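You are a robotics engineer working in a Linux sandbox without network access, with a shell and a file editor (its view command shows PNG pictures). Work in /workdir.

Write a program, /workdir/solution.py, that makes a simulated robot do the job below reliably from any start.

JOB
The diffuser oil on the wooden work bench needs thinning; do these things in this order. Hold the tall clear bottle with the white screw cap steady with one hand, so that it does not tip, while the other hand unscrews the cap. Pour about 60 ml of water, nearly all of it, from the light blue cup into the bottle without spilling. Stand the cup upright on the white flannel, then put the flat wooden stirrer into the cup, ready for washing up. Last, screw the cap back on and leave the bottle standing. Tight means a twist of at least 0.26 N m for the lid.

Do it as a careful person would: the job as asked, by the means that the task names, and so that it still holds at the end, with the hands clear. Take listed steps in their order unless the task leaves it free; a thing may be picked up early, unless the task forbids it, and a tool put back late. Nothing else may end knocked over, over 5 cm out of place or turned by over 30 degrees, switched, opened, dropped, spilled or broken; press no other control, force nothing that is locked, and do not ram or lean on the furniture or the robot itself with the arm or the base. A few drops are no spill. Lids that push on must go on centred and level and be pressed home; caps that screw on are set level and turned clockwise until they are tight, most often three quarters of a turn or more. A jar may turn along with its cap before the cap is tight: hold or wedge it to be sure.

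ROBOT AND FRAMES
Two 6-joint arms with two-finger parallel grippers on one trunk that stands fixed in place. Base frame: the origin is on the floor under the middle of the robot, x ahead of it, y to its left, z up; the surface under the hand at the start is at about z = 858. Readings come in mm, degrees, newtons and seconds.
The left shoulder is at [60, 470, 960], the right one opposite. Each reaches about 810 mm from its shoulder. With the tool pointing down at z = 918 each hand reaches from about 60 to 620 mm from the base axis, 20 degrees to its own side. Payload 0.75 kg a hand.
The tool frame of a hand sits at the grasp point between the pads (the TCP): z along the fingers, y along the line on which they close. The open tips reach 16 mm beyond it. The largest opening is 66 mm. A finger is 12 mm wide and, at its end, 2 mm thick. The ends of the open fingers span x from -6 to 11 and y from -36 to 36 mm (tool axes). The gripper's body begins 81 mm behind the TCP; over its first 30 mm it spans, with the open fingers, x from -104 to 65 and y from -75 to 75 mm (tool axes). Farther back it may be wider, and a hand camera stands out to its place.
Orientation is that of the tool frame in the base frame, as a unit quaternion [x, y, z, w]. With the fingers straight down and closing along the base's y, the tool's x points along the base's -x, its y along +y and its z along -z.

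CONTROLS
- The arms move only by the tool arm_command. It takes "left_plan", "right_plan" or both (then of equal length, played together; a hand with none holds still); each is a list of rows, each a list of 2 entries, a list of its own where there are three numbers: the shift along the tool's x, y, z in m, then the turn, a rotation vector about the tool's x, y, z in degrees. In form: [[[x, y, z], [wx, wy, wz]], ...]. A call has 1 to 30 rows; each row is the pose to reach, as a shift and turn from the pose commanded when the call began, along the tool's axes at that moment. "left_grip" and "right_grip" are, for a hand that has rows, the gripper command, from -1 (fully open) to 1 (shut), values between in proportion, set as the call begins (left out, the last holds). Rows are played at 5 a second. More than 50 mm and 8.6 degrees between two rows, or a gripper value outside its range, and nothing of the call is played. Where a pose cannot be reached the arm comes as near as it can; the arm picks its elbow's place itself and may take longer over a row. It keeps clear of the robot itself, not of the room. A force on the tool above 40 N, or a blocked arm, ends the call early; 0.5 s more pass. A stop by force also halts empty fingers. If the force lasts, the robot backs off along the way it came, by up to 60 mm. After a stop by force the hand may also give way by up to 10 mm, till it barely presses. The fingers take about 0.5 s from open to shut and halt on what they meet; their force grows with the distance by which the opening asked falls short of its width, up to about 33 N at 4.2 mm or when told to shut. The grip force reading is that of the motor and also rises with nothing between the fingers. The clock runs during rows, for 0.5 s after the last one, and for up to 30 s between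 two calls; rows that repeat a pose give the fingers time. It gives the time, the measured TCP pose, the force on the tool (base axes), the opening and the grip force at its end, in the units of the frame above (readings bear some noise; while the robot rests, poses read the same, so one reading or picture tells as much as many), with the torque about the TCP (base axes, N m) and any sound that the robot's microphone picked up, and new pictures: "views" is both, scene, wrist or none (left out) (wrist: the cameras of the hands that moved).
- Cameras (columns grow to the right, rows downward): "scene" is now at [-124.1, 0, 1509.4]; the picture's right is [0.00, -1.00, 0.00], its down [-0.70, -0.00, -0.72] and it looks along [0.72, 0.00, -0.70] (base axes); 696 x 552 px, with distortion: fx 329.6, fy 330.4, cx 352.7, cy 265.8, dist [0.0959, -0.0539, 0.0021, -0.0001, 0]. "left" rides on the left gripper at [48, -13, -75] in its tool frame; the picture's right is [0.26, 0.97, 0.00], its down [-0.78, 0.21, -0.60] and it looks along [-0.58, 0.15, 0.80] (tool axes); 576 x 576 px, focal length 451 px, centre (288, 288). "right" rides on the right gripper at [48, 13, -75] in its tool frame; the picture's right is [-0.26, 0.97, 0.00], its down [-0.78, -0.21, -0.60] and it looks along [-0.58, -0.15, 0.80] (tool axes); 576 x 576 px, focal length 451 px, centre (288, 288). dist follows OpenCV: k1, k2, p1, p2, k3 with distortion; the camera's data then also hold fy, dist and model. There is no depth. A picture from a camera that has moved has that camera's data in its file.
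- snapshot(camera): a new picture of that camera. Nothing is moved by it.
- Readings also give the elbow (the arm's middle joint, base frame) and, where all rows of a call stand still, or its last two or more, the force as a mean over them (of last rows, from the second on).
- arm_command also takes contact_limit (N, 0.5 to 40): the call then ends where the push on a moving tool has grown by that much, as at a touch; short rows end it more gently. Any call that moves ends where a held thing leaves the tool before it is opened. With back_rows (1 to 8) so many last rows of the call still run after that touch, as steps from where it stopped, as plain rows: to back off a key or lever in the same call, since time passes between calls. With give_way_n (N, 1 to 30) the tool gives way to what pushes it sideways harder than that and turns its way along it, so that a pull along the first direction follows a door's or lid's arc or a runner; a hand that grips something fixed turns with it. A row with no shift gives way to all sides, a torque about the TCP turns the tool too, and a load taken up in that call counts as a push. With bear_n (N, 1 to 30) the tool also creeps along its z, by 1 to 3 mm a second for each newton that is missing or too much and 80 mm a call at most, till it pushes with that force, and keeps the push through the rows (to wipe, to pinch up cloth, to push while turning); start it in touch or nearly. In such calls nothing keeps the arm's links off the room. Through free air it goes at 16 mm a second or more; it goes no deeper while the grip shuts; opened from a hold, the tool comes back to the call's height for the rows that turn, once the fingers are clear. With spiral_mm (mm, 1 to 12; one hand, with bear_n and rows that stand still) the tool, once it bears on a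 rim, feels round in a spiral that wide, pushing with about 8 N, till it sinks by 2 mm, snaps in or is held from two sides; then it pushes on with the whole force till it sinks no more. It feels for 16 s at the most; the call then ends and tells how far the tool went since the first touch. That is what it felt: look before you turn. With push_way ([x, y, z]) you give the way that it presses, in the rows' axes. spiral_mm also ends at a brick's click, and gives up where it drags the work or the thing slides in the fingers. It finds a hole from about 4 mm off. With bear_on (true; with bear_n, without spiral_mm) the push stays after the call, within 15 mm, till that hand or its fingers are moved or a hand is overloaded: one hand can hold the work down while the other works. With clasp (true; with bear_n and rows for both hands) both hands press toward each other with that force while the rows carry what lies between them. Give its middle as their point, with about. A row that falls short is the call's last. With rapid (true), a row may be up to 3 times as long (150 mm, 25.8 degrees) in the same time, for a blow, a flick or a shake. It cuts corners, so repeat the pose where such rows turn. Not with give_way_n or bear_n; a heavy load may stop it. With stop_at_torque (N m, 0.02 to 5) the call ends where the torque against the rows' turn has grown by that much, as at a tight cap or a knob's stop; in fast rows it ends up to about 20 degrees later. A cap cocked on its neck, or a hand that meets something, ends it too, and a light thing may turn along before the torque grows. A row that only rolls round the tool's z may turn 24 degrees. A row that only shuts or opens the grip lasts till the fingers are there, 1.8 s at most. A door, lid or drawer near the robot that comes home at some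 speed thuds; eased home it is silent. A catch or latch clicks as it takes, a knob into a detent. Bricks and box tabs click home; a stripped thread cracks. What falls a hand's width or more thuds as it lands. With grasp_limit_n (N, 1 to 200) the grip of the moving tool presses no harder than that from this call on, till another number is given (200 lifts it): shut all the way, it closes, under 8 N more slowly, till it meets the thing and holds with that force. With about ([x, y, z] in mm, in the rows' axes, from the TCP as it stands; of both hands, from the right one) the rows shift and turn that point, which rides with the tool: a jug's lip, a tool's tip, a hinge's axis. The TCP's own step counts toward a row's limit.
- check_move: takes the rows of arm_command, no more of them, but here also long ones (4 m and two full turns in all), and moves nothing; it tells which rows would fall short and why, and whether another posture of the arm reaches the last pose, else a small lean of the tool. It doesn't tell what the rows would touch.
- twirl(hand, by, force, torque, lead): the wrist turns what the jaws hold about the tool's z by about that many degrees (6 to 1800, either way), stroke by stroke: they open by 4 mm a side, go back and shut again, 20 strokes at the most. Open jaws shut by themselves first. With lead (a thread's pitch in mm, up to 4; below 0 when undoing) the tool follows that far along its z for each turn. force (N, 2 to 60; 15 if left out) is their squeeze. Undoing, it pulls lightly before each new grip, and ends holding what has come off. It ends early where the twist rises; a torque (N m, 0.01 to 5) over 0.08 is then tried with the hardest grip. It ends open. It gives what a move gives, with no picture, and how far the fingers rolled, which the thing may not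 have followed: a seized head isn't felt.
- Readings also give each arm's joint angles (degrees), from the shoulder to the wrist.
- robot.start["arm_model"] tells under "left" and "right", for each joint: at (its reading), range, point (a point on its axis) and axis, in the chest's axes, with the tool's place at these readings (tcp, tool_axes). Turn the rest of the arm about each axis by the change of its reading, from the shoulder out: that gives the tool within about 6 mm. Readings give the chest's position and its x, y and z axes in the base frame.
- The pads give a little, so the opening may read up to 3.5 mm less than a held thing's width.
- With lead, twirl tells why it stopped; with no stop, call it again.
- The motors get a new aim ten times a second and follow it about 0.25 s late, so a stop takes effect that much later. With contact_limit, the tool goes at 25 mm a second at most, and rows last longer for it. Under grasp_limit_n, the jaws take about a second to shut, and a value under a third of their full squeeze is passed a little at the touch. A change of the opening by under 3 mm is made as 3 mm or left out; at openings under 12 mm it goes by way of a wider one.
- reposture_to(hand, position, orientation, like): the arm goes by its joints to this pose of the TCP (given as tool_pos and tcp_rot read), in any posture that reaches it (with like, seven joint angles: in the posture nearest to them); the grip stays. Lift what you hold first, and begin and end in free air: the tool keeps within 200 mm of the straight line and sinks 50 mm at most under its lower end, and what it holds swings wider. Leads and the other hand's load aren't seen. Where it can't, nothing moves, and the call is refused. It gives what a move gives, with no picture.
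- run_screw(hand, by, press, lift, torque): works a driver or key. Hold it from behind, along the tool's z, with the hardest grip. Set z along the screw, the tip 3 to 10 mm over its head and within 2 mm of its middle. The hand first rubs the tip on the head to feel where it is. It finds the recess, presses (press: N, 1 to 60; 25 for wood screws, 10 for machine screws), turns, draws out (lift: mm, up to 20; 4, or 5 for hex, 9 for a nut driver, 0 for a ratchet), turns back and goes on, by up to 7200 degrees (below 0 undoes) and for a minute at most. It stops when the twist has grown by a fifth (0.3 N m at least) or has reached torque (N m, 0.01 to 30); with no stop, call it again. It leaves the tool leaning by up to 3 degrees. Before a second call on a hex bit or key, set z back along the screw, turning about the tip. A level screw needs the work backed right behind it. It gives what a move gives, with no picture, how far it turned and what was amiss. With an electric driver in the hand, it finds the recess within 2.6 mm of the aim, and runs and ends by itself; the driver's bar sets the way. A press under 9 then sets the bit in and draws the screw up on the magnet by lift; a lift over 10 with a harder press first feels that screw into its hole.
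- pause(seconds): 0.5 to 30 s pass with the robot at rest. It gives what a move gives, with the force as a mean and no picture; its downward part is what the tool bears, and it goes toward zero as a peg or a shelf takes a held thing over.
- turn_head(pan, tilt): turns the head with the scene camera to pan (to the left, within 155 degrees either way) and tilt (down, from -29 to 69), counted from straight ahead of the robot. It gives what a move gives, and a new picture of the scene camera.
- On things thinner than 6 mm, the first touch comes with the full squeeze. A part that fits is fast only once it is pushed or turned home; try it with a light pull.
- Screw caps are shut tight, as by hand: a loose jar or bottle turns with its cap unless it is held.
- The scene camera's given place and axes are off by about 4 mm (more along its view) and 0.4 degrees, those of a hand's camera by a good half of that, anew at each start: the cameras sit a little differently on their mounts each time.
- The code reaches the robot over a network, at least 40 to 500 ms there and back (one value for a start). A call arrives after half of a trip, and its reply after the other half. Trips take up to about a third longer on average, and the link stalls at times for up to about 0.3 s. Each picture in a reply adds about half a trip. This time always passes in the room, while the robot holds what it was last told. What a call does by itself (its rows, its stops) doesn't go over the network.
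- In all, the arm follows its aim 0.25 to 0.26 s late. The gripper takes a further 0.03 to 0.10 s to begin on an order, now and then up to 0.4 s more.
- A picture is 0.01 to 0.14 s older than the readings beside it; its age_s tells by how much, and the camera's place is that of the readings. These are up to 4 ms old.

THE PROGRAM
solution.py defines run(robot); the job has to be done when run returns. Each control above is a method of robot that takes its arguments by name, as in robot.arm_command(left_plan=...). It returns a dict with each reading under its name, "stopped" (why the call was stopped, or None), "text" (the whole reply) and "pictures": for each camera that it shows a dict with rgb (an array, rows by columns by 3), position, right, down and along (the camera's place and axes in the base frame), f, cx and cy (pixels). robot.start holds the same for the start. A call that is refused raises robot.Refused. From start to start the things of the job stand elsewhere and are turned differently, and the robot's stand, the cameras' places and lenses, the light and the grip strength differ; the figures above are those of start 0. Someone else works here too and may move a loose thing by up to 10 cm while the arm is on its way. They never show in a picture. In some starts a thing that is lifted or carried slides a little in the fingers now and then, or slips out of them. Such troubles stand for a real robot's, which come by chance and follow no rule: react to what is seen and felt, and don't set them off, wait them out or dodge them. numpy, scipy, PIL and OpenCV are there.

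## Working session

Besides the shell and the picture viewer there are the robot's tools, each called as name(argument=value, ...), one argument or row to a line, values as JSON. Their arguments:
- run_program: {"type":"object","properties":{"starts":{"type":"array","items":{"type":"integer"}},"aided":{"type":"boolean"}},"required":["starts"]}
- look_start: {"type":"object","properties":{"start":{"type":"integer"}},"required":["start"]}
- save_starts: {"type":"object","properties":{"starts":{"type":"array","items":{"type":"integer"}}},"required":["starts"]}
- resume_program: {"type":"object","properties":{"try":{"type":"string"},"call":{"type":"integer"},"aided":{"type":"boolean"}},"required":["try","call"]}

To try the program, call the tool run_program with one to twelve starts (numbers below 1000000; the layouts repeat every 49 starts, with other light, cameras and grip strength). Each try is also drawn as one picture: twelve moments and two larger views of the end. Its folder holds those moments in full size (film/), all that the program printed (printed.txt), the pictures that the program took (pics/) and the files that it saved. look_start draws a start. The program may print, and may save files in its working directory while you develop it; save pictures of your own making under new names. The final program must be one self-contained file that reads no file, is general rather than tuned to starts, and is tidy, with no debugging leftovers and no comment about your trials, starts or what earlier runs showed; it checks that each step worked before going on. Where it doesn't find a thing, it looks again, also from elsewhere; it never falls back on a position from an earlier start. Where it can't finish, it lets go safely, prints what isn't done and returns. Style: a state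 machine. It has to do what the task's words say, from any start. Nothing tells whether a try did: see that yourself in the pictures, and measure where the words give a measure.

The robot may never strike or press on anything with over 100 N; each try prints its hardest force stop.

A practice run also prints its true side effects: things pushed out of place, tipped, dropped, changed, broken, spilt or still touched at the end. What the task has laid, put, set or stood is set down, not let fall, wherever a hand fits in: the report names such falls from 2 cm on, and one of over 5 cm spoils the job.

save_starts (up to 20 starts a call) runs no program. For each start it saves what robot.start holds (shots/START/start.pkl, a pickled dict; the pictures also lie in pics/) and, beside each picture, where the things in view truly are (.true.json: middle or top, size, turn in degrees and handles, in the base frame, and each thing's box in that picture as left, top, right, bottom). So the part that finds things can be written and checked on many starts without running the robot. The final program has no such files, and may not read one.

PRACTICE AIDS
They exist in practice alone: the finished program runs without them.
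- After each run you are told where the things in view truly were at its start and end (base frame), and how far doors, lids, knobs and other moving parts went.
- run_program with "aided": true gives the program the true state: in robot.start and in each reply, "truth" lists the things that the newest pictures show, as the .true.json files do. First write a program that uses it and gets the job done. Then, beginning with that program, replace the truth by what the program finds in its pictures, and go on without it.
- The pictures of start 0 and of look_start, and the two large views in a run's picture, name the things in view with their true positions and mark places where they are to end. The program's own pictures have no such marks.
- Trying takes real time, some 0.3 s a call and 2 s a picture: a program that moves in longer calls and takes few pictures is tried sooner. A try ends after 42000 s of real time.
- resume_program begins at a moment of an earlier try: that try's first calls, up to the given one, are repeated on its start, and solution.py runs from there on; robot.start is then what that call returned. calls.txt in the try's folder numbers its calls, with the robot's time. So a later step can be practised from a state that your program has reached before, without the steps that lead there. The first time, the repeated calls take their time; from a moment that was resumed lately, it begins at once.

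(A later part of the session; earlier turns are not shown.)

```bash
cd /workdir/dev && cat g_job.py
```

```text
# ---------------------------------------------------------------- the job

BENCH_HEIGHT = 858
POUR_TILTS = [0, 15, 30, 48, 50, 54, 58, 62, 66, 70, 75, 80, 86, 93, 100]
STRIDE = 20
TIGHT = 0.26


def pouring_stance(mouth, heading, lip, tilt):
    """The cup, tilted along a heading, with the point of its rim at the bearing `lip` close over the bottle's mouth."""
    ahead = np.interp(tilt, [0, 30, 48, 62, 70], [-45, -24, 2, 2, 0])
    above = (3 + np.clip((ahead + 15) * np.tan(np.radians(86.4 - max(tilt, 30))), 0, 30)
             + np.interp(tilt, [0, 40, 52], [20, 4, 0]))
    return (turned(frame(mouth), heading) @ frame((ahead, 0, above), rot_y(np.radians(tilt)))
            @ turned(frame((-Cup.RIM, 0, -Cup.HEIGHT)), -lip))


class Job(Handler):
    """A state machine: each state is a method that returns the name of the next."""

    def __init__(self, robot):
        super().__init__(robot)
        self.holder = None

    def pouring(self, arm, hold):
        """Stances: off the bottle, tilted just short of pouring (the fourth), and on until the cup is empty."""
        scripts = []
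        for heading, lip in itertools.product(range(0, 360, 10), (-60, 60, -40, 40)):
            stances = [raised(pouring_stance(self.bottle.place + UP * Bottle.MOUTH, heading, lip, tilt), height)
                       for tilt, height in zip(POUR_TILTS, [60, 25, 22, 16] + [0] * 20)]
            stances[0] = frame(-35 * tool_axes(heading, 0)[:, 2]) @ stances[0]
            scripts.append((0, stances, hold))
        return next(self.space(arm, tip_balls(Cup.girth, self.cup, hold), [self.bottle]).plans(scripts), None)

    def standing(self, arm, hold):
        places = [(np.hypot(x, y) / 5, raised(self.flannel.pose @ frame((x, y, 0)), Flannel.THICK))
                  for x, y, _ in [(0, 0, 0), *ring(20, 0, 8)]]
        return next(self.puttings(arm, self.cup, hold, places, [self.flannel]), None)

    def dipping(self, arm, hold):
        """Stances: the paddle over the cup, at its rim and on its floor, then the hand backed off."""
        scripts = []
        for heading, lean in itertools.product(range(0, 360, 15), (22, -22)):
            axes = rot_y(np.radians(90 - lean))
            stances = [turned(frame(self.cup.place), heading) @ frame((ahead * np.sign(lean), 0, z), axes)
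                       @ frame(np.negative(Stirrer.TIP))
                       for ahead, z in ((-4, Cup.HEIGHT + 30), (-4, Cup.HEIGHT - 10), (12, Cup.FLOOR + 3))]
            scripts.append((0, stances + [withdrawn(stances[-1], hold, Stirrer.stand_off)], hold))
        return next(self.space(arm, tip_balls(Stirrer.span), [self.cup]).plans(scripts), None)

    def turning(self, arm, grips, partner, place):
        """Stances of the cap: over the bottle, then on its seat through one clockwise stroke."""
        seat = frame(place + UP * Bottle.CAP_SEAT)
        scripts = []
        for heading, (short, stroke) in itertools.product(range(0, 360, 10), ((0, 100), (0.5, 80), (1.5, 60), (4, 40))):
            stances = [turned(seat, heading - angle) for angle in range(0, stroke + 1, STRIDE)]
            scripts += [(short + cost, [raised(stances[0], 56), *stances], hold) for cost, hold in grips]
        return next(self.space(arm, tip_balls(Cap.span), [self.bottle], partner).plans(scripts), None)

    def steadying(self, turners, grips, pose):
        """The plan by which one hand holds the bottle so that the other, one of the turners, can turn the cap."""
        options = []
        for arm in turners:
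            for plan in itertools.islice(self.graspings(arm.other, self.bottle, Bottle.grips, pose), 4):
                turning = self.turning(arm, grips, arm.other.posture(plan.stances[1] @ plan.hold), pose[:3, 3])
                options.append(turning and plan._replace(cost=plan.cost + turning.cost))
        return cheapest(options)

    def working(self, pose):
        return self.steadying(self.arms.values(), Cap.grips, pose)

    # both hands on the bottle

    def steady_bottle(self, turners, grips):
        """Takes the bottle by its neck and brings the other hand over it. Returns that hand's plan."""
        if not self.holder:
            plan = self.steadying(turners, grips, self.bottle.pose)
            self.surround(self.bottle, plan)
            self.shut(plan.arm, self.bottle)
            self.holder = plan.arm
        plan = self.turning(self.holder.other, grips, self.holder.goal, self.bottle.place)
        if plan is None:
            raise Trouble("the cap is out of reach")
        self.travel(plan.arm, plan.path[0])
        return plan

    def straddle_cap(self, height):
        """Steadies the bottle and brings open fingers round the cap, which sits at a height over its seat.

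        Returns that hand, its stroke in degrees and a point on the cap's axis.
        """
        plan = self.steady_bottle(self.arms.values(), Cap.grips)
        arm, seat = plan.arm, raised(plan.stances[1], height)
        self.grip(arm, Cap.span)
        self.line(arm, seat @ plan.hold, speed=50.0)
        seen, share = fit_held(self.cap, [self.view(arm)], seat, [2, 2, 2, 0.3, 0.3, 0])
        axis = seen[:3, 3] if share > 0.5 and gap_between(seen, seat)[0] < 7 else seat[:3, 3]
        self.line(arm, frame(axis, seat[:3, :3]) @ plan.hold)
        return arm, STRIDE * (len(plan.stances) - 2), axis

    def swing(self, arm, axis, degrees, lead=0.0):
        """Turns the tool round the upright through `axis`, anticlockwise, rising by `lead` in a full turn."""
        tool = frame(-axis) @ arm.forward(arm.goal)
        angles = np.linspace(0, degrees, int(abs(degrees) / 8) + 2)[1:]
        self.line(arm, *[turned(frame(axis + UP * lead * angle / 360), angle) @ tool for angle in angles])

    def regrip_cap(self, arm, axis, degrees):
        self.grip(arm, Cap.span)
        self.swing(arm, axis, degrees)
        self.settle(arm, tries=2)
        self.shut(arm, self.cap)

    def stride(self, arm, axis, lead=0.0):
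        """Turns the tool one stride clockwise. Returns the twist read against it, the joints' friction included."""
        self.swing(arm, axis, -STRIDE, lead)
        return self.reply[arm.name + "_moment"][2]

    def shift_cap(self, arm, height):
        """Moves the cap up or down, and tells whether it went along against the hand that holds the bottle."""
        before = arm.pose[2, 3] - self.holder.pose[2, 3]
        self.line(arm, raised(arm.forward(arm.goal), height), speed=20.0)
        return (arm.pose[2, 3] - self.holder.pose[2, 3] - before) / height > 0.6

    def free_bottle(self):
        holder, self.holder = self.holder, None
        self.grip(holder, Bottle.span)
        self.leave(holder, backed(holder.forward(holder.goal), Bottle.stand_off))

    def cup_on_flannel(self):
        return np.abs(apply(np.linalg.inv(self.flannel.pose), self.cup.place)[:2]).max() < 40

    # the states

    def calibrate_arms(self):
        self.views += self.survey()
        zeros = {arm: arm.zero for arm in self.arms.values()}
        try:
            points = calibrate(self.views, [*zeros, self.head])
        finally:
            for arm, zero in zeros.items():
                arm.goal = arm.goal + arm.zero - zero
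        near = points[(np.abs(points[:, 0] - 500) < 300) & (np.abs(points[:, 2] - BENCH_HEIGHT) < 30)]
        if len(near) < 20:
            raise Trouble("the bench top is not to be seen")
        height = np.percentile(near[:, 2], 20)
        balance(self.views, height)
        self.map_bench(height)
        return "find_things"

    def find_things(self):
        wanted = self.cup, self.bottle, self.stirrer, self.flannel
        self.find([thing for thing in wanted if thing.pose is None], self.views)
        self.map_bench(np.median([self.bench.z] + [thing.place[2] for thing in wanted if thing.pose is not None]))
        if any(thing.pose is None for thing in wanted):
            self.find(wanted, self.look_round())
            self.map_bench(self.bench.z)
        missing = [thing.name for thing in wanted if thing.pose is None]
        if missing:
            raise Trouble("not found: " + ", ".join(missing))
        return "bring_bottle_near"

    def bring_bottle_near(self):
        """Only where both hands cannot work on it well as it stands."""
        arm = self.carrier(self.bottle)
        plan = None if arm else self.working(self.bottle.pose)
        if plan is None or plan.cost > 6:
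            arm = arm or self.pick(self.bottle, dict.fromkeys(self.arms.values(), Bottle.grips))
            self.put_aside(arm, self.working, arm.pose[:2, 3])
        return "unscrew"

    def unscrew(self):
        arm, stroke, axis = self.straddle_cap(0)
        for needed in (320, 150, 150, 150):
            for angle in np.diff(np.linspace(0, needed, -(-needed // stroke) + 1)):
                self.regrip_cap(arm, axis, -angle)
                self.swing(arm, axis, angle, Bottle.LEAD)
            if self.shift_cap(arm, 12):
                break
            self.shift_cap(arm, -12)
        else:
            raise Trouble("the cap does not come off")
        tool = arm.forward(arm.goal)
        stance = frame([*axis[:2], tool[2, 3] - Cap.GRIP_HEIGHT], rot_z(np.arctan2(tool[1, 2], tool[0, 2])))
        arm.thing, arm.hold, self.bottle.shut = self.cap, np.linalg.inv(stance) @ tool, False
        self.leave(arm, raised(tool, 40))
        self.check_hold(arm)
        self.free_bottle()
        self.park(arm.other)
        return "pour"

    def pour(self):
        plan = self.fetch(self.cup, self.pouring)
        arm = plan.arm
        self.travel(arm, plan.path[0])
        self.line(arm, *[stance @ arm.hold for stance in plan.stances[1:4]], speed=80.0, spin=18.0)
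        stances = self.sight_up(arm, self.bottle, 190) @ plan.stances
        self.line(arm, *stances[3:6] @ arm.hold, speed=30.0, spin=8.0)
        self.settle(arm, 2)
        for stage in np.split(stances[6:], [3, 6]):
            self.watch_hold(arm)
            self.line(arm, *stage @ arm.hold, speed=40.0, spin=8.0)
        self.call("pause", seconds=1.5)
        self.watch_hold(arm)
        if arm.load_pose[2, 2] > 0:
            raise Trouble("the cup has not been tilted far enough")
        self.line(arm, *stances[-2::-1] @ arm.hold, speed=80.0, spin=30.0)
        self.park(arm.other)
        return "stand_cup"

    def stand_cup(self):
        plan = self.fetch(self.cup, self.standing)
        arm = plan.arm
        self.travel(arm, plan.path[0])
        self.confirm(self.flannel, [self.look(arm.other, self.flannel.place, dip=45), self.scene()])
        self.put(plan)
        self.park(arm)
        self.confirm(self.cup, [self.view(arm.other), self.scene()])
        self.park(arm.other)
        if not self.cup_on_flannel():
            raise Trouble("the cup does not stand on the flannel")
        return "dip_stirrer"

    def dip_stirrer(self):
        if not self.cup_on_flannel():
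            return "stand_cup"
        plan = self.fetch(self.stirrer, self.dipping)
        arm = plan.arm
        self.travel(arm, plan.path[0])
        stances = self.sight_up(arm, self.cup, 110) @ plan.stances[:3]
        for stance in stances:
            self.line(arm, stance @ arm.hold, speed=40.0)
        self.let_go(arm, stances[-1])
        self.stirrer.done = True
        self.view(arm)
        self.park(arm)
        self.confirm(self.cup, [self.view(arm.other), self.scene()])
        self.park(arm.other)
        return "set_cap_on"

    def set_cap_on(self):
        plan = self.fetch(self.cap, lambda arm, hold: self.steadying([arm], [(0, hold)], self.bottle.pose))
        arm = plan.arm.other
        hover = self.turning(arm, [(0, arm.hold)], plan.arm.posture(plan.stances[1] @ plan.hold), self.bottle.place)
        self.travel(arm, hover.path[0])
        self.sight_up(arm, self.bottle, 170)
        foot = self.bottle.place
        plan = self.steady_bottle([arm], [(0, arm.hold)])
        if np.linalg.norm(self.bottle.place - foot) > 8:
            raise Trouble("the bottle is no longer where it was")
        over = frame(foot + UP * (Bottle.MOUTH + 5), plan.stances[0][:3, :3]) @ arm.hold
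        self.line(arm, raised(over, 15), over, speed=30.0)
        self.settle(arm, 2)
        if not (self.shift_cap(arm, -15) and self.shift_cap(arm, -11)):
            self.send({arm: [arm.aim] * 5}, bear_n=8, spiral_mm=6, push_way=(-arm.pose[2, :3]).tolist())
            self.rejoin(arm)
            self.anchor(arm)
        if arm.load_pose[2, 3] > foot[2] + Bottle.MOUTH - 14:
            raise Trouble("the cap does not go onto the neck")
        arm.thing, self.bottle.shut = None, True
        self.grip(arm, Cap.span)
        self.leave(arm, raised(arm.forward(arm.goal), 50))
        return "tighten"

    def tighten(self):
        """Turns the cap in strides until, grip after grip, it takes the tight twist more than open fingers do."""
        arm, stroke, axis = self.straddle_cap(Bottle.LEAD)
        idle = {angle: self.stride(arm, axis) for angle in range(STRIDE, stroke + 1, STRIDE)}
        angle, total, firm = stroke, 0, 0
        while firm < 4 or total < 320:
            if total > 800:
                raise Trouble("the cap does not get tight")
            if angle == stroke or (firm and total > 200):
                self.regrip_cap(arm, axis, angle)
                angle = 0
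            angle, total = angle + STRIDE, total + STRIDE
            twist = self.stride(arm, axis, Bottle.LEAD * (total < 300)) - idle[angle]
            firm = firm + 1 if twist > TIGHT else max(firm - 1, 0)
        self.grip(arm, Cap.span)
        self.swing(arm, axis, angle)
        self.leave(arm, raised(arm.forward(arm.goal), 56))
        self.free_bottle()
        self.park(arm, arm.other)
        return None

    def recover(self):
        for arm in sorted(self.arms.values(), key=lambda arm: arm is self.holder):
            self.back_off(arm)
        self.holder = None
        for arm in self.arms.values():
            self.anchor(arm)
        if self.bench:
            self.park(*self.arms.values())
            self.find_again()
```

```bash
cd /workdir/dev && cat main.py devlog.py lib.py mk.sh S mkworlds.py tr.py; ls /workdir /workdir/runs 2>/dev/null | head -80
```

```text
import traceback, os
LOG=[]
def say(*a): LOG.append('%4d '%(len(ROBOT.log)-1)+' '.join(('%.2f'%x if isinstance(x,(float,np.floating)) else str(x)) for x in a))
def six(a,b): d=np.linalg.inv(a)@b; return np.r_[d[:3,3],Rot.from_matrix(d[:3,:3]).as_rotvec(degrees=True)]
FITS=[]
def spy():
    import sys
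    g=globals()
    def wrap(owner,name,after):
        f=owner[name] if isinstance(owner,dict) else getattr(owner,name)
        def w(*a,**k):
            r=f(*a,**k); after(sys._getframe(1).f_code.co_name,r,*a,**k); return r
        w.__name__=name
        owner.__setitem__(name,w) if isinstance(owner,dict) else setattr(owner,name,w)
    def keep(tag,parts,views,pose): FITS.append((len(ROBOT.log)-1,tag,[(v.tag,np.concatenate([v.project(outline(v,apply(pose,p[0]))[0]@apply(pose,p[0])) for p in parts])) for v in views[:3]]))
    def vi(c,r,v,pic,car): v.tag=(len(ROBOT.log)-1,getattr(car,'name','scene'))
    wrap(View,'__init__',vi)
    def fo(c,r,parts,views,guess,*a):
        if c not in('locate','fit_held'):
            x=''
            if c=='bottle_twist': x='Mz %.2f %.2f '%(JOB.reply['left_moment'][2],JOB.reply['right_moment'][2])+trr(ROBOT.log[-1][2],'lid','oil bottle')
            say(c,'fit',six(guess,r[0]),r[1],x); keep(c,parts,views,r[0])
    wrap(g,'fit_outline',fo)
    def fh(c,r,t,views,guess,*a): say(c,'held',t.name,six(guess,r[0]),r[1]); keep(c,t.parts,views,r[0])
    wrap(g,'fit_held',fh)
    def lo(c,r,t,views,*a): say('locate',t.name,r[0][:3,3],r[1],'' if t.pose is None else r[0][:3,3]-t.place); keep('loc',t.parts,views,r[0])
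    wrap(g,'locate',lo)
    wrap(Driver,'anchor',lambda c,r,d,a: c!='survey' and say('ANCHOR',a.name))
    wrap(Handler,'shut',lambda c,r,d,a,t: say('shut',a.name,t.name,a.opening,six(a.forward(a.goal),a.pose)))
    wrap(Driver,'touch_down',lambda c,r,d,a,p: say('touch',a.pose[:3,3]-p[:3,3],[ROBOT.log[i][2].get(a.name+'_force',[0]*3)[2] for i in(-3,-2,-1)]))
    wrap(Handler,'let_go',lambda c,r,d,a,s: say('let_go',a.name,s[:3,3]))
    wrap(Driver,'call',lambda c,r,d,*a,**k: r.get('stopped') and say('STOP',r['stopped'][:200]))
    wrap(Job,'stride',lambda c,r,d,a,*x: say('stride',r,d.reply[a.other.name+'_moment'][2],trr(d.reply,'lid','oil bottle')))
    wrap(Job,'shift_cap',lambda c,r,d,a,h: say('shift_cap',h,r,a.pose[:3,3]-a.forward(a.goal)[:3,3]))
def trr(r,*names): return '; '.join('%s y%s t%s'%(t['centre'],t.get('yaw'),t.get('tilt')) for n in names for t in [truth(r,n)] if t)
def run(robot):
    global ROBOT,JOB
    ROBOT=robot=Logged(robot); spy(); t0=time.time(); fails=collections.Counter(); hurt=False
    cfg=eval(open('/workdir/dev/par.txt').read())
    JOB,state=restore(robot,cfg['ck']) if cfg.get('ck') else (Job(robot),'calibrate_arms')
    state=cfg.get('state',state); exec(cfg.get('fix',''))
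    try:
        while state and state!=cfg.get('stop'):
            say('==',state,'%.0fs'%(time.time()-t0))
            if state not in('calibrate_arms','find_things','bring_bottle_near') and not hurt:
                for v in JOB.views: v.__dict__.pop('tints',0); v.__dict__.pop('black',0)
                checkpoint(robot,(JOB,state),state)
            try:
                if hurt: JOB.recover()
                hurt=False; state=getattr(JOB,state)()
            except Trouble as t:
                say('TROUBLE',t); print(len(robot.log)-1,state,str(t)[:150]); say(' < '.join(f.name+str(f.lineno) for f in traceback.extract_tb(t.__traceback__)[::-1]))
                fails[state]+=1; hurt=True
                if fails[state]>cfg.get('tries',2): break
    finally:
        open('say.txt','w').write('\n'.join(LOG)+'\n'); pickle.dump(FITS,open('fits.pkl','wb')); robot.save()
import pickle, time
class Logged:
    def __init__(self, robot):
        self._r=robot; self.start=robot.start; self.Refused=robot.Refused; self.log=[('start',{},robot.start)]
    def __getattr__(self,name):
        def f(**kw):
            r=getattr(self._r,name)(**kw); self.log.append((name,kw,r)); return r
        return f
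    def save(self): pickle.dump(self.log,open('log.pkl','wb'))
np.set_printoptions(suppress=True,linewidth=200,precision=1)
def truth(r,name):
    for t in r.get('truth',[]):
        if name in t['name']: return t
class _P(pickle.Pickler):
    def persistent_id(self,o):
        if isinstance(o,Logged): return 'ROBOT'
        n=getattr(o,'__name__',None) if callable(o) else None
        if n and globals().get(n) is o and o.__module__==Logged.__module__: return n
class _U(pickle.Unpickler):
    def persistent_load(self,n): return self.robot if n=='ROBOT' else globals()[n]
def checkpoint(robot,obj,name):
    with open(f'ck_{name}.pkl','wb') as f: _P(f).dump(obj)
def restore(robot,path):
    u=_U(open('/workdir/runs/'+path,'rb')); u.robot=robot
    return u.load()
def after_survey(robot,run):
    log=pickle.load(open(f'/workdir/runs/{run}/log.pkl','rb')); st=robot.start; robot.start=log[0][2]
    d=Driver(robot); robot.start=st
    for c,e in zip([*d.arms.values(),d.head],pickle.load(open(f'/workdir/runs/{run}/cal.pkl','rb'))[0]): c.error=e
    for a in d.arms.values(): a.note(st); d.rejoin(a); d.anchor(a)
    return d
def brief(r):
    return ' | '.join(l for l in r['text'].split('\n') if not any(k in l for k in ('tool_pos','tcp_rot','joint angles','elbow','chest','head pan','allow a turn')))
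def tr(d,*names):
    return '; '.join('%s %s y%s t%s'%(n,t['centre'],t.get('yaw'),t.get('tilt')) for n in names for t in [truth(d.reply,n)] if t)
import os
os.environ['OMP_NUM_THREADS']='1'; os.environ['OPENBLAS_NUM_THREADS']='1'
import glob,sys
_here=os.path.dirname(os.path.abspath(__file__))
for _f in sorted(glob.glob(_here+'/[a-z]_*.py'))+[_here+'/devlog.py']:
    exec(compile(open(_f).read(),_f,'exec'))
def load(run):
    """views of a logged run: (arms, head, views, log); each view has .k (call number) and .reply"""
    log=pickle.load(open(run+'/log.pkl','rb'))
    arms={h:Arm(h,log[0][2]) for h in HANDS}; head=Head(); views=[]
    for k,(n,kw,r) in enumerate(log):
        for a in arms.values():
            if a.name+'_joint angles' in r: a.note(r)
        for c,p in r['pictures'].items():
            v=View(p,head if c=='scene' else arms[c]); v.k=k; v.reply=r; v.cam=c; views.append(v)
    return arms,head,views,log
from PIL import Image
def prep(run):
    arms,head,views,log=load(run); cs=[*arms.values(),head]
    if os.path.exists(run+'/cal.pkl'):
        errs,X=pickle.load(open(run+'/cal.pkl','rb'))
        for c,e in zip(cs,errs): c.error=e
    else:
        X=calibrate(views[3:23],cs); pickle.dump(([c.error for c in cs],X),open(run+'/cal.pkl','wb'))
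    for v in views: v.place()
    balance(views[3:23],860.)
    return arms,head,views,log,X
def crop(v,pts,size=384,img=None,hull=True,pad=1.4):
    px=v.project(pts); c=(px.min(0)+px.max(0))/2; r=max(20,(px.max(0)-px.min(0)).max()/2*pad)
    if r>288: c=np.array([288,288.]); r=288
    s=size/(2*r); M=np.array([[s,0,size/2-s*c[0]],[0,s,size/2-s*c[1]]])
    if img is None: img=v.rgb
    elif img.ndim==2: img=np.repeat((np.nan_to_num(img,nan=.3)*255).astype(np.uint8)[...,None],3,2)
    o=cv2.warpAffine(img,M,(size,size),flags=cv2.INTER_CUBIC)
    if hull: px=v.project(outline(v,pts)[0]@pts)
    for p in px*s+M[:,2]: cv2.circle(o,(int(round(p[0])),int(round(p[1]))),1,(255,0,0),-1)
    return o
def sheet(ims,cols,name='../m.png'):
    ims=list(ims)+[np.zeros_like(ims[0])]*(-len(ims)%cols)
    Image.fromarray(np.vstack([np.hstack(ims[i:i+cols]) for i in range(0,len(ims),cols)])).save(name)
def resumed(run,base):
    """views of a resumed run, with the calibration of the base run"""
    arms,head,_,_,_=prep('/workdir/runs/'+base); log=pickle.load(open('/workdir/runs/'+run+'/log.pkl','rb')); views=[]
    for k,(n,kw,r) in enumerate(log):
        for a in arms.values():
            if a.name+'_joint angles' in r: a.note(r)
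        for c,p in r['pictures'].items():
            v=View(p,head if c=='scene' else arms[c]); v.k=k; v.reply=r; v.cam=c; views.append(v)
    return arms,head,views,log
NAMES={'bottle':'oil bottle','cup':'beaker','stirrer':'stirrer','flannel':'flannel'}
def tru(log,n):
    for _,_,r in log[:26]:
        for t in r.get('truth',[]):
            if NAMES[n] in t['name'] and (n!='flannel' or min(np.ptp(np.array(t['corners'])[:,:2],axis=0))>140): return t
def world(run):
    f='/workdir/runs/'+run+'/things.pkl'
    arms,head,views,log,X=prep('/workdir/runs/'+run); views=views[3:23]
    T=[Cup(),Bottle(),Stirrer(),Flannel()]
    if not os.path.exists(f):
        z=np.percentile(X[(X[:,0]>200)&(X[:,0]<800)&(abs(X[:,2]-860)<30),2],20)
        pickle.dump([locate(t,views,level_grid((170,-700),(730,700),z),4)[0] for t in T],open(f,'wb'))
    for t,p in zip(T,pickle.load(open(f,'rb'))): t.pose=p
    return arms,head,views,log,T
class Run:
    """a logged job run: .job(state) restores a checkpoint, .view(J,k) rebuilds the picture of call k"""
    def __init__(s,name): s.name=name; s.log=pickle.load(open(f'/workdir/runs/{name}/log.pkl','rb'))
    def job(s,state): return restore(None,f'{s.name}/ck_{state}.pkl')[0]
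    def at(s,J,k):
        for j in range(k,-1,-1):
            if 'left_joint angles' in s.log[j][2]:
                for a in J.arms.values(): a.note(s.log[j][2]); a.goal=a.joints
                return
    def view(s,J,k):
        s.at(J,k); (c,p),=s.log[k][2]['pictures'].items(); return View(p,J.arms.get(c,J.head))
    def truth(s,k,name):
        for j in range(k,-1,-1):
            t=truth(s.log[j][2],name)
            if t: return t
def six(a,b): d=np.linalg.inv(a)@b; return np.r_[d[:3,3],Rot.from_matrix(d[:3,:3]).as_rotvec(degrees=True)]
#!/bin/bash
cd /workdir/dev; cat [a-z]_*.py devlog.py $1 > ../solution.py
#!/bin/bash
echo "-- $1"; awk -v a=$2 -v b=$3 '$1>=a && $1<=b' /workdir/runs/$1/say.txt | cut -c1-125 | sed 's/  */ /g'
from lib import *
os.makedirs('/workdir/runs/worlds',exist_ok=True); os.chdir('/workdir/runs/worlds')
for name in sys.argv[1:]:
    arms,head,views,log,X=prep('/workdir/runs/'+name)
    class r: start=log[0][2]
    J=Job(r); J.robot=None; J.arms=arms; J.head=head; arms['left'].other=arms['right']; arms['right'].other=arms['left']; J.views=views[3:23]
    for v in J.views: del v.reply
    z=np.percentile(X[(np.abs(X[:,0]-500)<300)&(np.abs(X[:,2]-858)<30),2],20); J.map_bench(z); J.find_things(); o=name
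    for t in J.things[:4]:
        T=tru(log,t.name); o+=' %s %s d%d'%(t.name[:3],(t.place-T['centre'])[:2].round().astype(int),J.bench.look_up(J.bench.depth,t.place[None])[0])
        if t is J.stirrer: o+=' y%d'%((np.degrees(np.arctan2(t.pose[1,0],t.pose[0,0]))-T['yaw']+90)%360-90)
    print(o,flush=True)
    for v in J.views: v.__dict__.pop('tints',0); v.__dict__.pop('black',0)
    checkpoint(None,(J,''),name.split('start')[1])
from lib import *
# tr.py run from to hand names...
R=Run(sys.argv[1]); h=sys.argv[4]
for k in range(int(sys.argv[2]),min(len(R.log),int(sys.argv[3])+1)):
    n,kw,r=R.log[k]
    if n=='snapshot': continue
    print(k,n[:3],len(kw.get(h+'_plan',[])),kw.get(h+'_grip',''),r.get('clock'),*[np.round(r.get(h+x,0)).astype(int) for x in('_tool_pos','_force')],r.get(h+'_grip_width'),r.get(h+'_grip_force'),(r.get('stopped') or '')[:17],*['%s t%s'%(np.array(t['centre'],int),t.get('tilt')) for t in (truth(r,x) for x in sys.argv[5:]) if t])
/workdir:
c.png
dev
m.png
m0.png
m1.png
m2.png
m3.png
pics
runs
shots
solution.py
start0
tab.py

/workdir/runs:
003_start0
004_start0
004_start49
005_start0
006_start5
007_start5
008_start5
009_start5
010_start5
011_start5
012_start5
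013_start5
014_start5
015_start5
016_start5
017_start5
018_start5
019_start5
020_start5
021_start5
022_start12
022_start16
022_start19
022_start29
022_start37
022_start7
023_start16
024_start30
025_start1
025_start16
025_start3
025_start9
026_start3
027_start3
028_start10
028_start17
028_start19
028_start2
028_start4
028_start6
028_start8
028_start9
029_start2
worlds
```

View /workdir/start0/pics/000_scene.png

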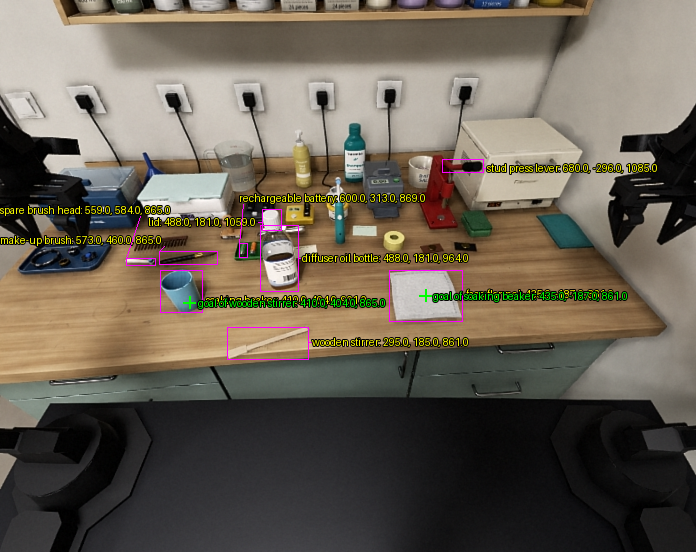

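```bash
cd /workdir/dev && cat dry.py fits.py ed.py; grep -n "==" ../runs/028_start6/say.txt ../runs/028_start8/say.txt ../runs/028_start2/say.txt
```

```text
from lib import *
import json
def layout(n):
    T={}
    for f in glob.glob(f'/workdir/shots/{n}/pics/*.true.json'):
        t=json.load(open(f))
        for x in (t if isinstance(t,list) else t['things']):
            for k,s in NAMES.items():
                if s in x['name'] and (k!='flannel' or min(np.ptp(np.array(x['corners'])[:,:2],axis=0))>140 and x['centre'][1]>-560): T[k]=x
    return T
class FakeBench(Bench):
    def __init__(self,z,things):
        self.z=z; self.grid=level_grid((100,-800),(900,800),z,8.)
        sp=np.concatenate([t.spheres for t in things]); self.sides=min(-600,sp[:,1].min()-70),max(600,sp[:,1].max()+120)
        back=max(t.place[0] for t in things[:2])+55; depth=self.grid[...,0]-(back-290); levels=np.arange(0,440,8.)
        h=np.where(depth>290,40,0)+np.where((depth>340)&(self.grid[...,1]<100),220,0)
        self.bare=np.maximum(np.minimum(depth,290-depth),0); self.distances=ndimage.distance_transform_edt(~(h[...,None]>levels))*8
class R: pass
def job(n):
    r=R(); r.start=pickle.load(open(f'/workdir/shots/{n}/start.pkl','rb')); J=Job(r); T=layout(n); z=T['cup']['foot_top_z'][0]
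    for t in J.things[:4]: t.pose=turned(frame([*T[t.name]['centre'][:2],z]),T[t.name].get('yaw',0))
    J.bench=FakeBench(z,J.things[:4]); return J
def c(p): return '%4.1f'%p.cost if p else '  - '
if __name__=='__main__':
  for n in range(int(sys.argv[1]),int(sys.argv[2])):
    t0=time.time(); J=job(n); A=list(J.arms.values()); o='%2d'%n
    def best(f,th): return '/'.join(c(cheapest(f(a,h) for _,h in th.grips)) for a in A)
    o+=' scr'+best(J.screwing,J.cap)+' cup'+'/'.join(c(next(J.graspings(a,J.cup,J.cup.grips),None)) for a in A)
    J.cup.pose=None; o+=' pour'+best(J.pouring,J.cup)+' fl'+best(J.standing,J.cup); J.cup.pose=raised(J.flannel.pose,4)
    o+=' st'+'/'.join(c(next(J.graspings(a,J.stirrer,J.stirrer.grips),None)) for a in A); J.stirrer.pose=None
    print(o+' dip'+best(J.dipping,J.stirrer),'%.0fs'%(time.time()-t0))
import sys,pickle,numpy as np,cv2
from PIL import Image
# usage: fits.py run size cols k1 k2 ...   (k = call number of a logged fit, or pK for the raw picture of call K)
run='/workdir/runs/'+sys.argv[1]; size=int(sys.argv[2]); cols=int(sys.argv[3])
log=pickle.load(open(run+'/log.pkl','rb')); F=pickle.load(open(run+'/fits.pkl','rb')); ims=[]
def put(o,t): cv2.putText(o,t,(3,12),0,.45,(255,255,0),1); ims.append(o)
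for a in sys.argv[4:]:
    if a[0]=='p':
        for c,p in log[int(a[1:])][2]['pictures'].items(): put(cv2.resize(np.asarray(p['rgb'],np.uint8),(size,size),interpolation=cv2.INTER_AREA),a+c)
        continue
    by={}
    for k,tag,vs in F:
        if k==int(a):
            for t,px in vs: by.setdefault(t,[]).append((tag,px))
    for (k,c),l in by.items():
        if any(t!='loc' for t,_ in l): l=[x for x in l if x[0]!='loc']
        img=np.asarray(log[k][2]['pictures'][c]['rgb'],np.uint8); px=np.concatenate([p for _,p in l]); q=np.clip(px,0,img.shape[1::-1])
        m=(q.min(0)+q.max(0))/2; r=max(25,np.ptp(q,axis=0).max()*.6)
        if r>288: m=np.array([288,288.]); r=288
        s=size/2/r; M=np.array([[s,0,size/2-s*m[0]],[0,s,size/2-s*m[1]]]); o=cv2.warpAffine(img,M,(size,size),flags=cv2.INTER_CUBIC)
        for p in (px*s+M[:,2])[::1 if s>1 else 2]: cv2.rectangle(o,(int(p[0]),int(p[1])),(int(p[0])+1,int(p[1])+1),(255,0,0),-1)
        put(o,f'{a} {l[0][0]} {c}')
ims+=[np.zeros_like(ims[0])]*(-len(ims)%cols)
Image.fromarray(np.vstack([np.hstack(ims[i:i+cols]) for i in range(0,len(ims),cols)])).save('/workdir/m.png')
class Ed:
    def __init__(s,f): s.f='/workdir/dev/'+f; s.s=open(s.f).read()
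    def __enter__(s): return s
    def __exit__(s,t,*a):
        if t is None: open(s.f,'w').write(s.s)
    def rep(s,a,b,n=1):
        assert s.s.count(a)==n,(s.s.count(a),a)
        s.s=s.s.replace(a,b)
    def span(s,a,b,new):
        i=s.s.index(a); j=s.s.index(b,i) if b else len(s.s)
        s.s=s.s[:i]+new+s.s[j:]
../runs/028_start6/say.txt:1:   0 == calibrate_arms 0s
../runs/028_start6/say.txt:2:  24 == find_things 101s
../runs/028_start6/say.txt:7:  24 == bring_bottle_near 120s
../runs/028_start6/say.txt:8:  24 == unscrew 121s
../runs/028_start6/say.txt:23:  67 == pour 351s
../runs/028_start6/say.txt:42: 106 == stand_cup 1288s
../runs/028_start6/say.txt:50: 120 == dip_stirrer 1617s
../runs/028_start6/say.txt:56: 126 == dip_stirrer 1638s
../runs/028_start6/say.txt:79: 181 == set_cap_on 2094s
../runs/028_start6/say.txt:99: 219 == tighten 2617s
../runs/028_start8/say.txt:1:   0 == calibrate_arms 0s
../runs/028_start8/say.txt:2:  24 == find_things 117s
../runs/028_start8/say.txt:7:  24 == bring_bottle_near 135s
../runs/028_start8/say.txt:8:  24 == unscrew 136s
../runs/028_start8/say.txt:21:  59 == pour 341s
../runs/028_start8/say.txt:40:  98 == stand_cup 1240s
../runs/028_start8/say.txt:57: 133 == dip_stirrer 1889s
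../runs/028_start8/say.txt:73: 165 == set_cap_on 2040s
../runs/028_start8/say.txt:95: 201 == set_cap_on 2433s
../runs/028_start8/say.txt:116: 242 == set_cap_on 2901s
../runs/028_start2/say.txt:1:   0 == calibrate_arms 0s
../runs/028_start2/say.txt:2:  24 == find_things 112s
../runs/028_start2/say.txt:7:  24 == bring_bottle_near 132s
../runs/028_start2/say.txt:8:  24 == unscrew 132s
../runs/028_start2/say.txt:21:  59 == pour 344s
../runs/028_start2/say.txt:40:  98 == stand_cup 1433s
../runs/028_start2/say.txt:46: 103 == stand_cup 1506s
../runs/028_start2/say.txt:69: 152 == dip_stirrer 1913s
../runs/028_start2/say.txt:95: 209 == set_cap_on 2170s
../runs/028_start2/say.txt:106: 228 == set_cap_on 2268s
../runs/028_start2/say.txt:116: 249 == set_cap_on 2415s
../runs/028_start2/say.txt:135: 288 == tighten 2958s
```

```bash
cd /workdir/dev && ./S 028_start6 181 400; ./S 028_start2 249 400;  ./S 028_start8 165 201
```

```text
-- 028_start6
 181 == set_cap_on 2094s
 184 confirm fit [-0.5 0.3 0.5 -0. -0. 0. ] 0.98 
 184 locate cap [539.1 238.8 868.8] 0.82 [-0.4 0.3 0.3]
 187 fit_near fit [ 0.4 0.4 0.1 -0. 0. 0. ] 1.00 
 189 fit_near fit [-0.1 0.1 -0.2 0. 0. 0. ] 0.99 
 191 shut left cap 35.80 [-1.6 0.2 -0.1 0.1 -0.3 -0. ]
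 193 check_hold held cap [ 0.2 0.3 0.3 -0. 0.2 0. ] 0.92
 199 confirm fit [-1.1 0.4 -0.5 0. -0. 0.3] 0.86 
 199 locate bottle [533.7 64.7 866.2] 0.68 [-0.9 -0.8 -0.5]
 199 sight_up fit [-0. 0. 0. 0. -0. 0.1] 0.87 
 200 check_hold held cap [ 0.5 0.1 -0.4 -0. 0.1 0. ] 0.84
 200 sight_up held cap [-0.5 0.1 -2.2 -0.3 -0.5 -0. ] 0.47
 204 confirm fit [ 0.2 -0.7 0.1 0. -0. -0.1] 0.91 
 204 locate bottle [534.5 64.6 866.3] 0.78 [ 0.8 -0.1 0.1]
 206 fit_near fit [-0.2 -0.2 0.3 0. -0. -0.2] 0.91 
 208 fit_near fit [-0.2 0.1 -0.6 0. -0. 0.4] 0.87 
 210 shut right bottle 35.50 [ 2.9 -0. 1.2 0.2 0.4 0.1]
 215 shift_cap -15 False [-0.4 0.5 9.7]
 216 STOP stopped in row 5 (left hand): it sank and bears again, or is held from two sides; the commanded pose is now the mea
 217 ANCHOR left
 219 == tighten 2617s
 222 straddle_cap held cap [ 2.2 1.8 2.8 -0.2 0.1 0. ] 0.60
 224 stride 0.24 0.02 [537.0, 62.0, 1071.0] y85.0 t1; [537.0, 63.0, 973.0] y152.0 t1
 225 stride 0.31 0.01 [537.0, 62.0, 1071.0] y85.0 t1; [537.0, 63.0, 973.0] y152.0 t1
 227 shut left cap 35.30 [-1.9 -0.1 -1.2 -0.1 -0.3 0.2]
 228 stride 0.28 -0.06 [537.0, 63.0, 1071.0] y65.0 t0; [536.0, 63.0, 973.0] y152.0 t0
 229 stride 0.33 -0.14 [537.0, 63.0, 1071.0] y45.0 t0; [536.0, 63.0, 973.0] y152.0 t0
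 232 shut left cap 34.70 [-1.4 -0.9 -1.1 -0. -0.4 0. ]
 233 stride 0.32 -0.19 [536.0, 63.0, 1071.0] y26.0 t0; [536.0, 63.0, 973.0] y152.0 t0
 234 stride 0.29 -0.17 [537.0, 63.0, 1070.0] y6.0 t0; [536.0, 63.0, 973.0] y152.0 t0
 237 shut left cap 35.20 [-1.3 -0.3 -1.2 -0.1 -0.2 0.2]
 238 stride 0.33 -0.35 [536.0, 63.0, 1070.0] y-14.0 t0; [536.0, 63.0, 973.0] y152.0 t0
 239 stride 0.34 -0.03 [537.0, 63.0, 1070.0] y-34.0 t0; [536.0, 63.0, 973.0] y152.0 t0
 242 shut left cap 34.90 [-1.1 -0.6 -1.3 0. -0.2 0.3]
 243 stride 0.30 -0.12 [537.0, 63.0, 1070.0] y-54.0 t0; [536.0, 63.0, 973.0] y152.0 t0
 244 stride 0.37 -0.14 [537.0, 62.0, 1070.0] y-74.0 t0; [537.0, 63.0, 973.0] y152.0 t0
 247 shut left cap 35.50 [-1.6 -0.4 -0.8 -0.1 -0.3 -0.1]
 248 stride 0.31 -0.11 [536.0, 63.0, 1069.0] y-94.0 t0; [536.0, 63.0, 973.0] y152.0 t0
 249 stride 0.33 -0.04 [536.0, 63.0, 1069.0] y-114.0 t0; [536.0, 63.0, 973.0] y152.0 t0
 252 shut left cap 34.60 [-1.1 -0.6 -1.1 -0.3 -0.1 -0.1]
 253 stride 0.29 -0.08 [536.0, 64.0, 1069.0] y-134.0 t0; [536.0, 64.0, 973.0] y152.0 t0
 254 stride 0.32 0.01 [536.0, 63.0, 1069.0] y-154.0 t0; [536.0, 63.0, 973.0] y152.0 t0
 257 shut left cap 35.20 [-2.1 -0.7 -1.3 -0.3 -0.2 0.2]
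 258 stride 0.63 -0.11 [536.0, 63.0, 1068.0] y-175.0 t0; [536.0, 63.0, 973.0] y152.0 t0
 261 shut left cap 34.90 [-1.2 -0.8 -0.7 -0. -0.3 0.3]
 262 stride 0.76 -0.70 [534.0, 63.0, 1068.0] y172.0 t0; [534.0, 63.0, 973.0] y148.0 t0
 265 shut left cap 34.30 [-1.3 -2. -1.4 0.1 -0.2 0.2]
 266 stride 0.99 -0.47 [532.0, 65.0, 1068.0] y168.0 t0; [533.0, 64.0, 973.0] y146.0 t0
 269 shut left cap 34.10 [-1.3 -2.5 -1.5 0. -0.3 0.2]
 270 stride 1.06 -0.68 [531.0, 65.0, 1069.0] y168.0 t1; [532.0, 64.0, 974.0] y146.0 t1
-- 028_start2
 249 confirm fit [-0.7 -4.2 3.9 -0. -0. -2.5] 0.23 
 249 locate bottle [451.1 34.3 866.1] 0.66 [23.1 1. -1.8]
 249 TROUBLE the bottle is not where it was expected
 249 confirm1144 < sight_up1164 < set_cap_on1537 < run1672
 249 == set_cap_on 2415s
 252 ANCHOR left
 253 ANCHOR right
 264 locate cup [ 461.9 -149.4 872.6] 0.60 [-0.3 -0.2 1. ]
 264 locate bottle [443.4 33.9 869.3] 0.35 [15.4 0.6 1.4]
 264 locate flannel [ 463.4 -149.5 874.1] 0.52 [ 0.6 -1. 2.9]
 270 confirm fit [ 4.4 -5.8 -3. 0. 0. -21.8] 0.80 
 270 locate bottle [450.6 34.4 866.4] 0.64 [ 7.2 0.5 -3. ]
 270 sight_up fit [ 0.1 0. -0.1 0. 0. -0.5] 0.82 
 271 check_hold held cap [ -0.1 0.2 -9. 0.3 -10.6 0.2] 0.69
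 271 sight_up held cap [-1.1 0.8 -2.2 0.3 3.9 -0. ] 0.66
 274 confirm fit [-0.9 -0.4 1.1 0. -0. -2.4] 0.88 
 274 locate bottle [450.2 33.6 867.2] 0.80 [-0.4 -0.8 1. ]
 276 fit_near fit [-0.5 -1.4 0.3 0. -0. 0.6] 0.88 
 278 fit_near fit [ 0.4 1. -0.1 0. -0. 0.3] 0.85 
 280 shut right bottle 36.60 [ 0.7 -0.3 0.3 0.2 0. -0.2]
 284 shift_cap -15 False [ 0.2 1.9 11.3]
 285 STOP stopped in row 5 (left hand): it sank and bears again, or is held from two sides; the commanded pose is now the mea
 286 ANCHOR left
 288 == tighten 2958s
 291 straddle_cap held cap [ 6.3 4.1 2.2 -0.3 0.1 0. ] 0.64
 293 stride 0.23 -0.11 [453.0, 36.0, 1074.0] y-54.0 t2; [450.0, 37.0, 976.0] y33.0 t2
 294 stride 0.30 -0.15 [453.0, 36.0, 1074.0] y-54.0 t2; [450.0, 37.0, 976.0] y33.0 t2
 295 stride 0.33 -0.14 [453.0, 36.0, 1074.0] y-54.0 t2; [450.0, 37.0, 976.0] y33.0 t2
 298 shut left cap 36.00 [ 1. 2.1 0.7 -0.7 0.1 0. ]
 299 stride 0.27 0.17 [452.0, 35.0, 1075.0] y-75.0 t1; [450.0, 37.0, 976.0] y33.0 t1
 300 stride 0.31 -0.07 [451.0, 35.0, 1075.0] y-95.0 t1; [450.0, 37.0, 976.0] y33.0 t1
 301 stride 0.35 -0.13 [451.0, 36.0, 1074.0] y-115.0 t1; [450.0, 37.0, 976.0] y33.0 t1
 305 shut left cap 36.40 [ 1.7 1.4 0.7 -0.3 0.1 0.1]
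 306 stride 0.31 -0.04 [451.0, 36.0, 1074.0] y-135.0 t1; [450.0, 37.0, 976.0] y33.0 t1
 307 stride 0.37 -0.09 [450.0, 36.0, 1073.0] y-154.0 t1; [450.0, 37.0, 976.0] y33.0 t1
 308 stride 0.39 -0.12 [450.0, 36.0, 1073.0] y-174.0 t1; [450.0, 37.0, 976.0] y33.0 t1
 312 shut left cap 35.60 [ 1.7 1.4 1.5 -0.2 0. -0. ]
 313 stride 0.30 -0.10 [450.0, 36.0, 1073.0] y165.0 t1; [450.0, 37.0, 976.0] y33.0 t1
 314 stride 0.40 -0.10 [450.0, 36.0, 1073.0] y146.0 t1; [450.0, 37.0, 976.0] y33.0 t1
 315 stride 0.37 -0.03 [449.0, 36.0, 1072.0] y126.0 t1; [449.0, 37.0, 976.0] y33.0 t1
 319 shut left cap 35.60 [-0.1 0.8 0.8 -0.5 -0.3 -0.2]
 320 stride 0.28 -0.21 [449.0, 36.0, 1072.0] y106.0 t0; [449.0, 37.0, 976.0] y33.0 t1
 321 stride 0.34 -0.08 [449.0, 36.0, 1072.0] y86.0 t1; [449.0, 37.0, 976.0] y33.0 t1
 322 stride 0.34 -0.05 [449.0, 37.0, 1072.0] y66.0 t1; [449.0, 37.0, 976.0] y33.0 t0
 326 shut left cap 35.80 [ 0.2 1.1 1.9 -0. -0.3 -0.1]
 327 stride 0.27 -0.01 [449.0, 37.0, 1071.0] y46.0 t0; [449.0, 37.0, 976.0] y33.0 t0
 328 stride 0.34 -0.05 [449.0, 37.0, 1071.0] y26.0 t0; [449.0, 37.0, 975.0] y33.0 t0
 329 stride 0.38 -0.12 [449.0, 37.0, 1071.0] y6.0 t0; [449.0, 37.0, 975.0] y33.0 t0
 332 shut left cap 35.60 [-1.8 0.7 -1.4 -0.1 -0.4 0. ]
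 333 stride 0.62 -0.08 [449.0, 36.0, 1071.0] y-14.0 t0; [450.0, 37.0, 976.0] y32.0 t0
 337 shut left cap 36.20 [ 1.1 1.2 1.4 -0.3 0.2 -0.1]
 338 stride 0.75 -0.31 [448.0, 34.0, 1070.0] y-33.0 t0; [448.0, 34.0, 975.0] y23.0 t0
 342 shut left cap 36.20 [ 1.1 -1.3 0.9 -0.1 0.1 -0.1]
 343 stride 1.10 -0.61 [448.0, 34.0, 1070.0] y-38.0 t0; [448.0, 34.0, 975.0] y20.0 t0
 346 shut left cap 36.40 [-1.6 -1.4 -1.1 0. -0.3 0.3]
 347 stride 1.09 -0.77 [448.0, 34.0, 1070.0] y-38.0 t0; [448.0, 34.0, 975.0] y20.0 t0
-- 028_start8
 165 == set_cap_on 2040s
 168 confirm fit [-5.5 2.6 1.5 -0. -0. 0. ] 0.81 
 168 locate cap [ 422.9 -353.6 846.7] 0.68 [2.9 6.4 0.7]
 171 fit_near fit [ 1.2 0. -0.3 -0. -0. 0. ] 0.84 
 173 fit_near fit [-1.3 0. -0.2 0. -0. 0. ] 0.84 
 175 shut right cap 36.20 [-0.3 0.1 0.5 -0.2 -0.1 -0.1]
 177 check_hold held cap [ 0.6 -0.2 -0.4 0.2 -0.4 0. ] 0.77
 183 confirm fit [-0. 1.4 -3.4 -0. -0. -0. ] 0.75 
 183 locate bottle [528. 102.5 846.8] 0.29 [ 81.6 171.4 0. ]
 183 sight_up fit [ 0.1 -0.1 -0.2 -0. -0. -0.1] 0.77 
 184 check_hold held cap [ 0.5 -0.1 -0.2 0.1 0.2 0. ] 0.77
 184 sight_up held cap [-0.2 0.2 -4.7 -0.5 1.7 -0. ] 0.48
 189 confirm fit [ 0.1 0.2 0.5 -0. -0. -1.2] 0.82 
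 189 locate bottle [446.8 -67.6 843.6] 0.70 [0.1 0.1 0.4]
 191 fit_near fit [ 0.6 -0.3 -0.2 -0. 0. 0.9] 0.78 
 193 fit_near fit [ 0.1 -0.2 -1.3 -0. -0. -0. ] 0.83 
 195 shut left bottle 35.50 [ 3.5 0.5 0.8 -0. 0.4 0.2]
 199 shift_cap -15 False [-0.5 1.8 9.2]
 200 STOP stopped in row 5 (right hand): it sank and bears again, or is held from two sides; the commanded pose is now the me
 201 ANCHOR right
 201 TROUBLE the cap does not go onto the neck
 201 set_cap_on1550 < run1672
 201 == set_cap_on 2433s
```

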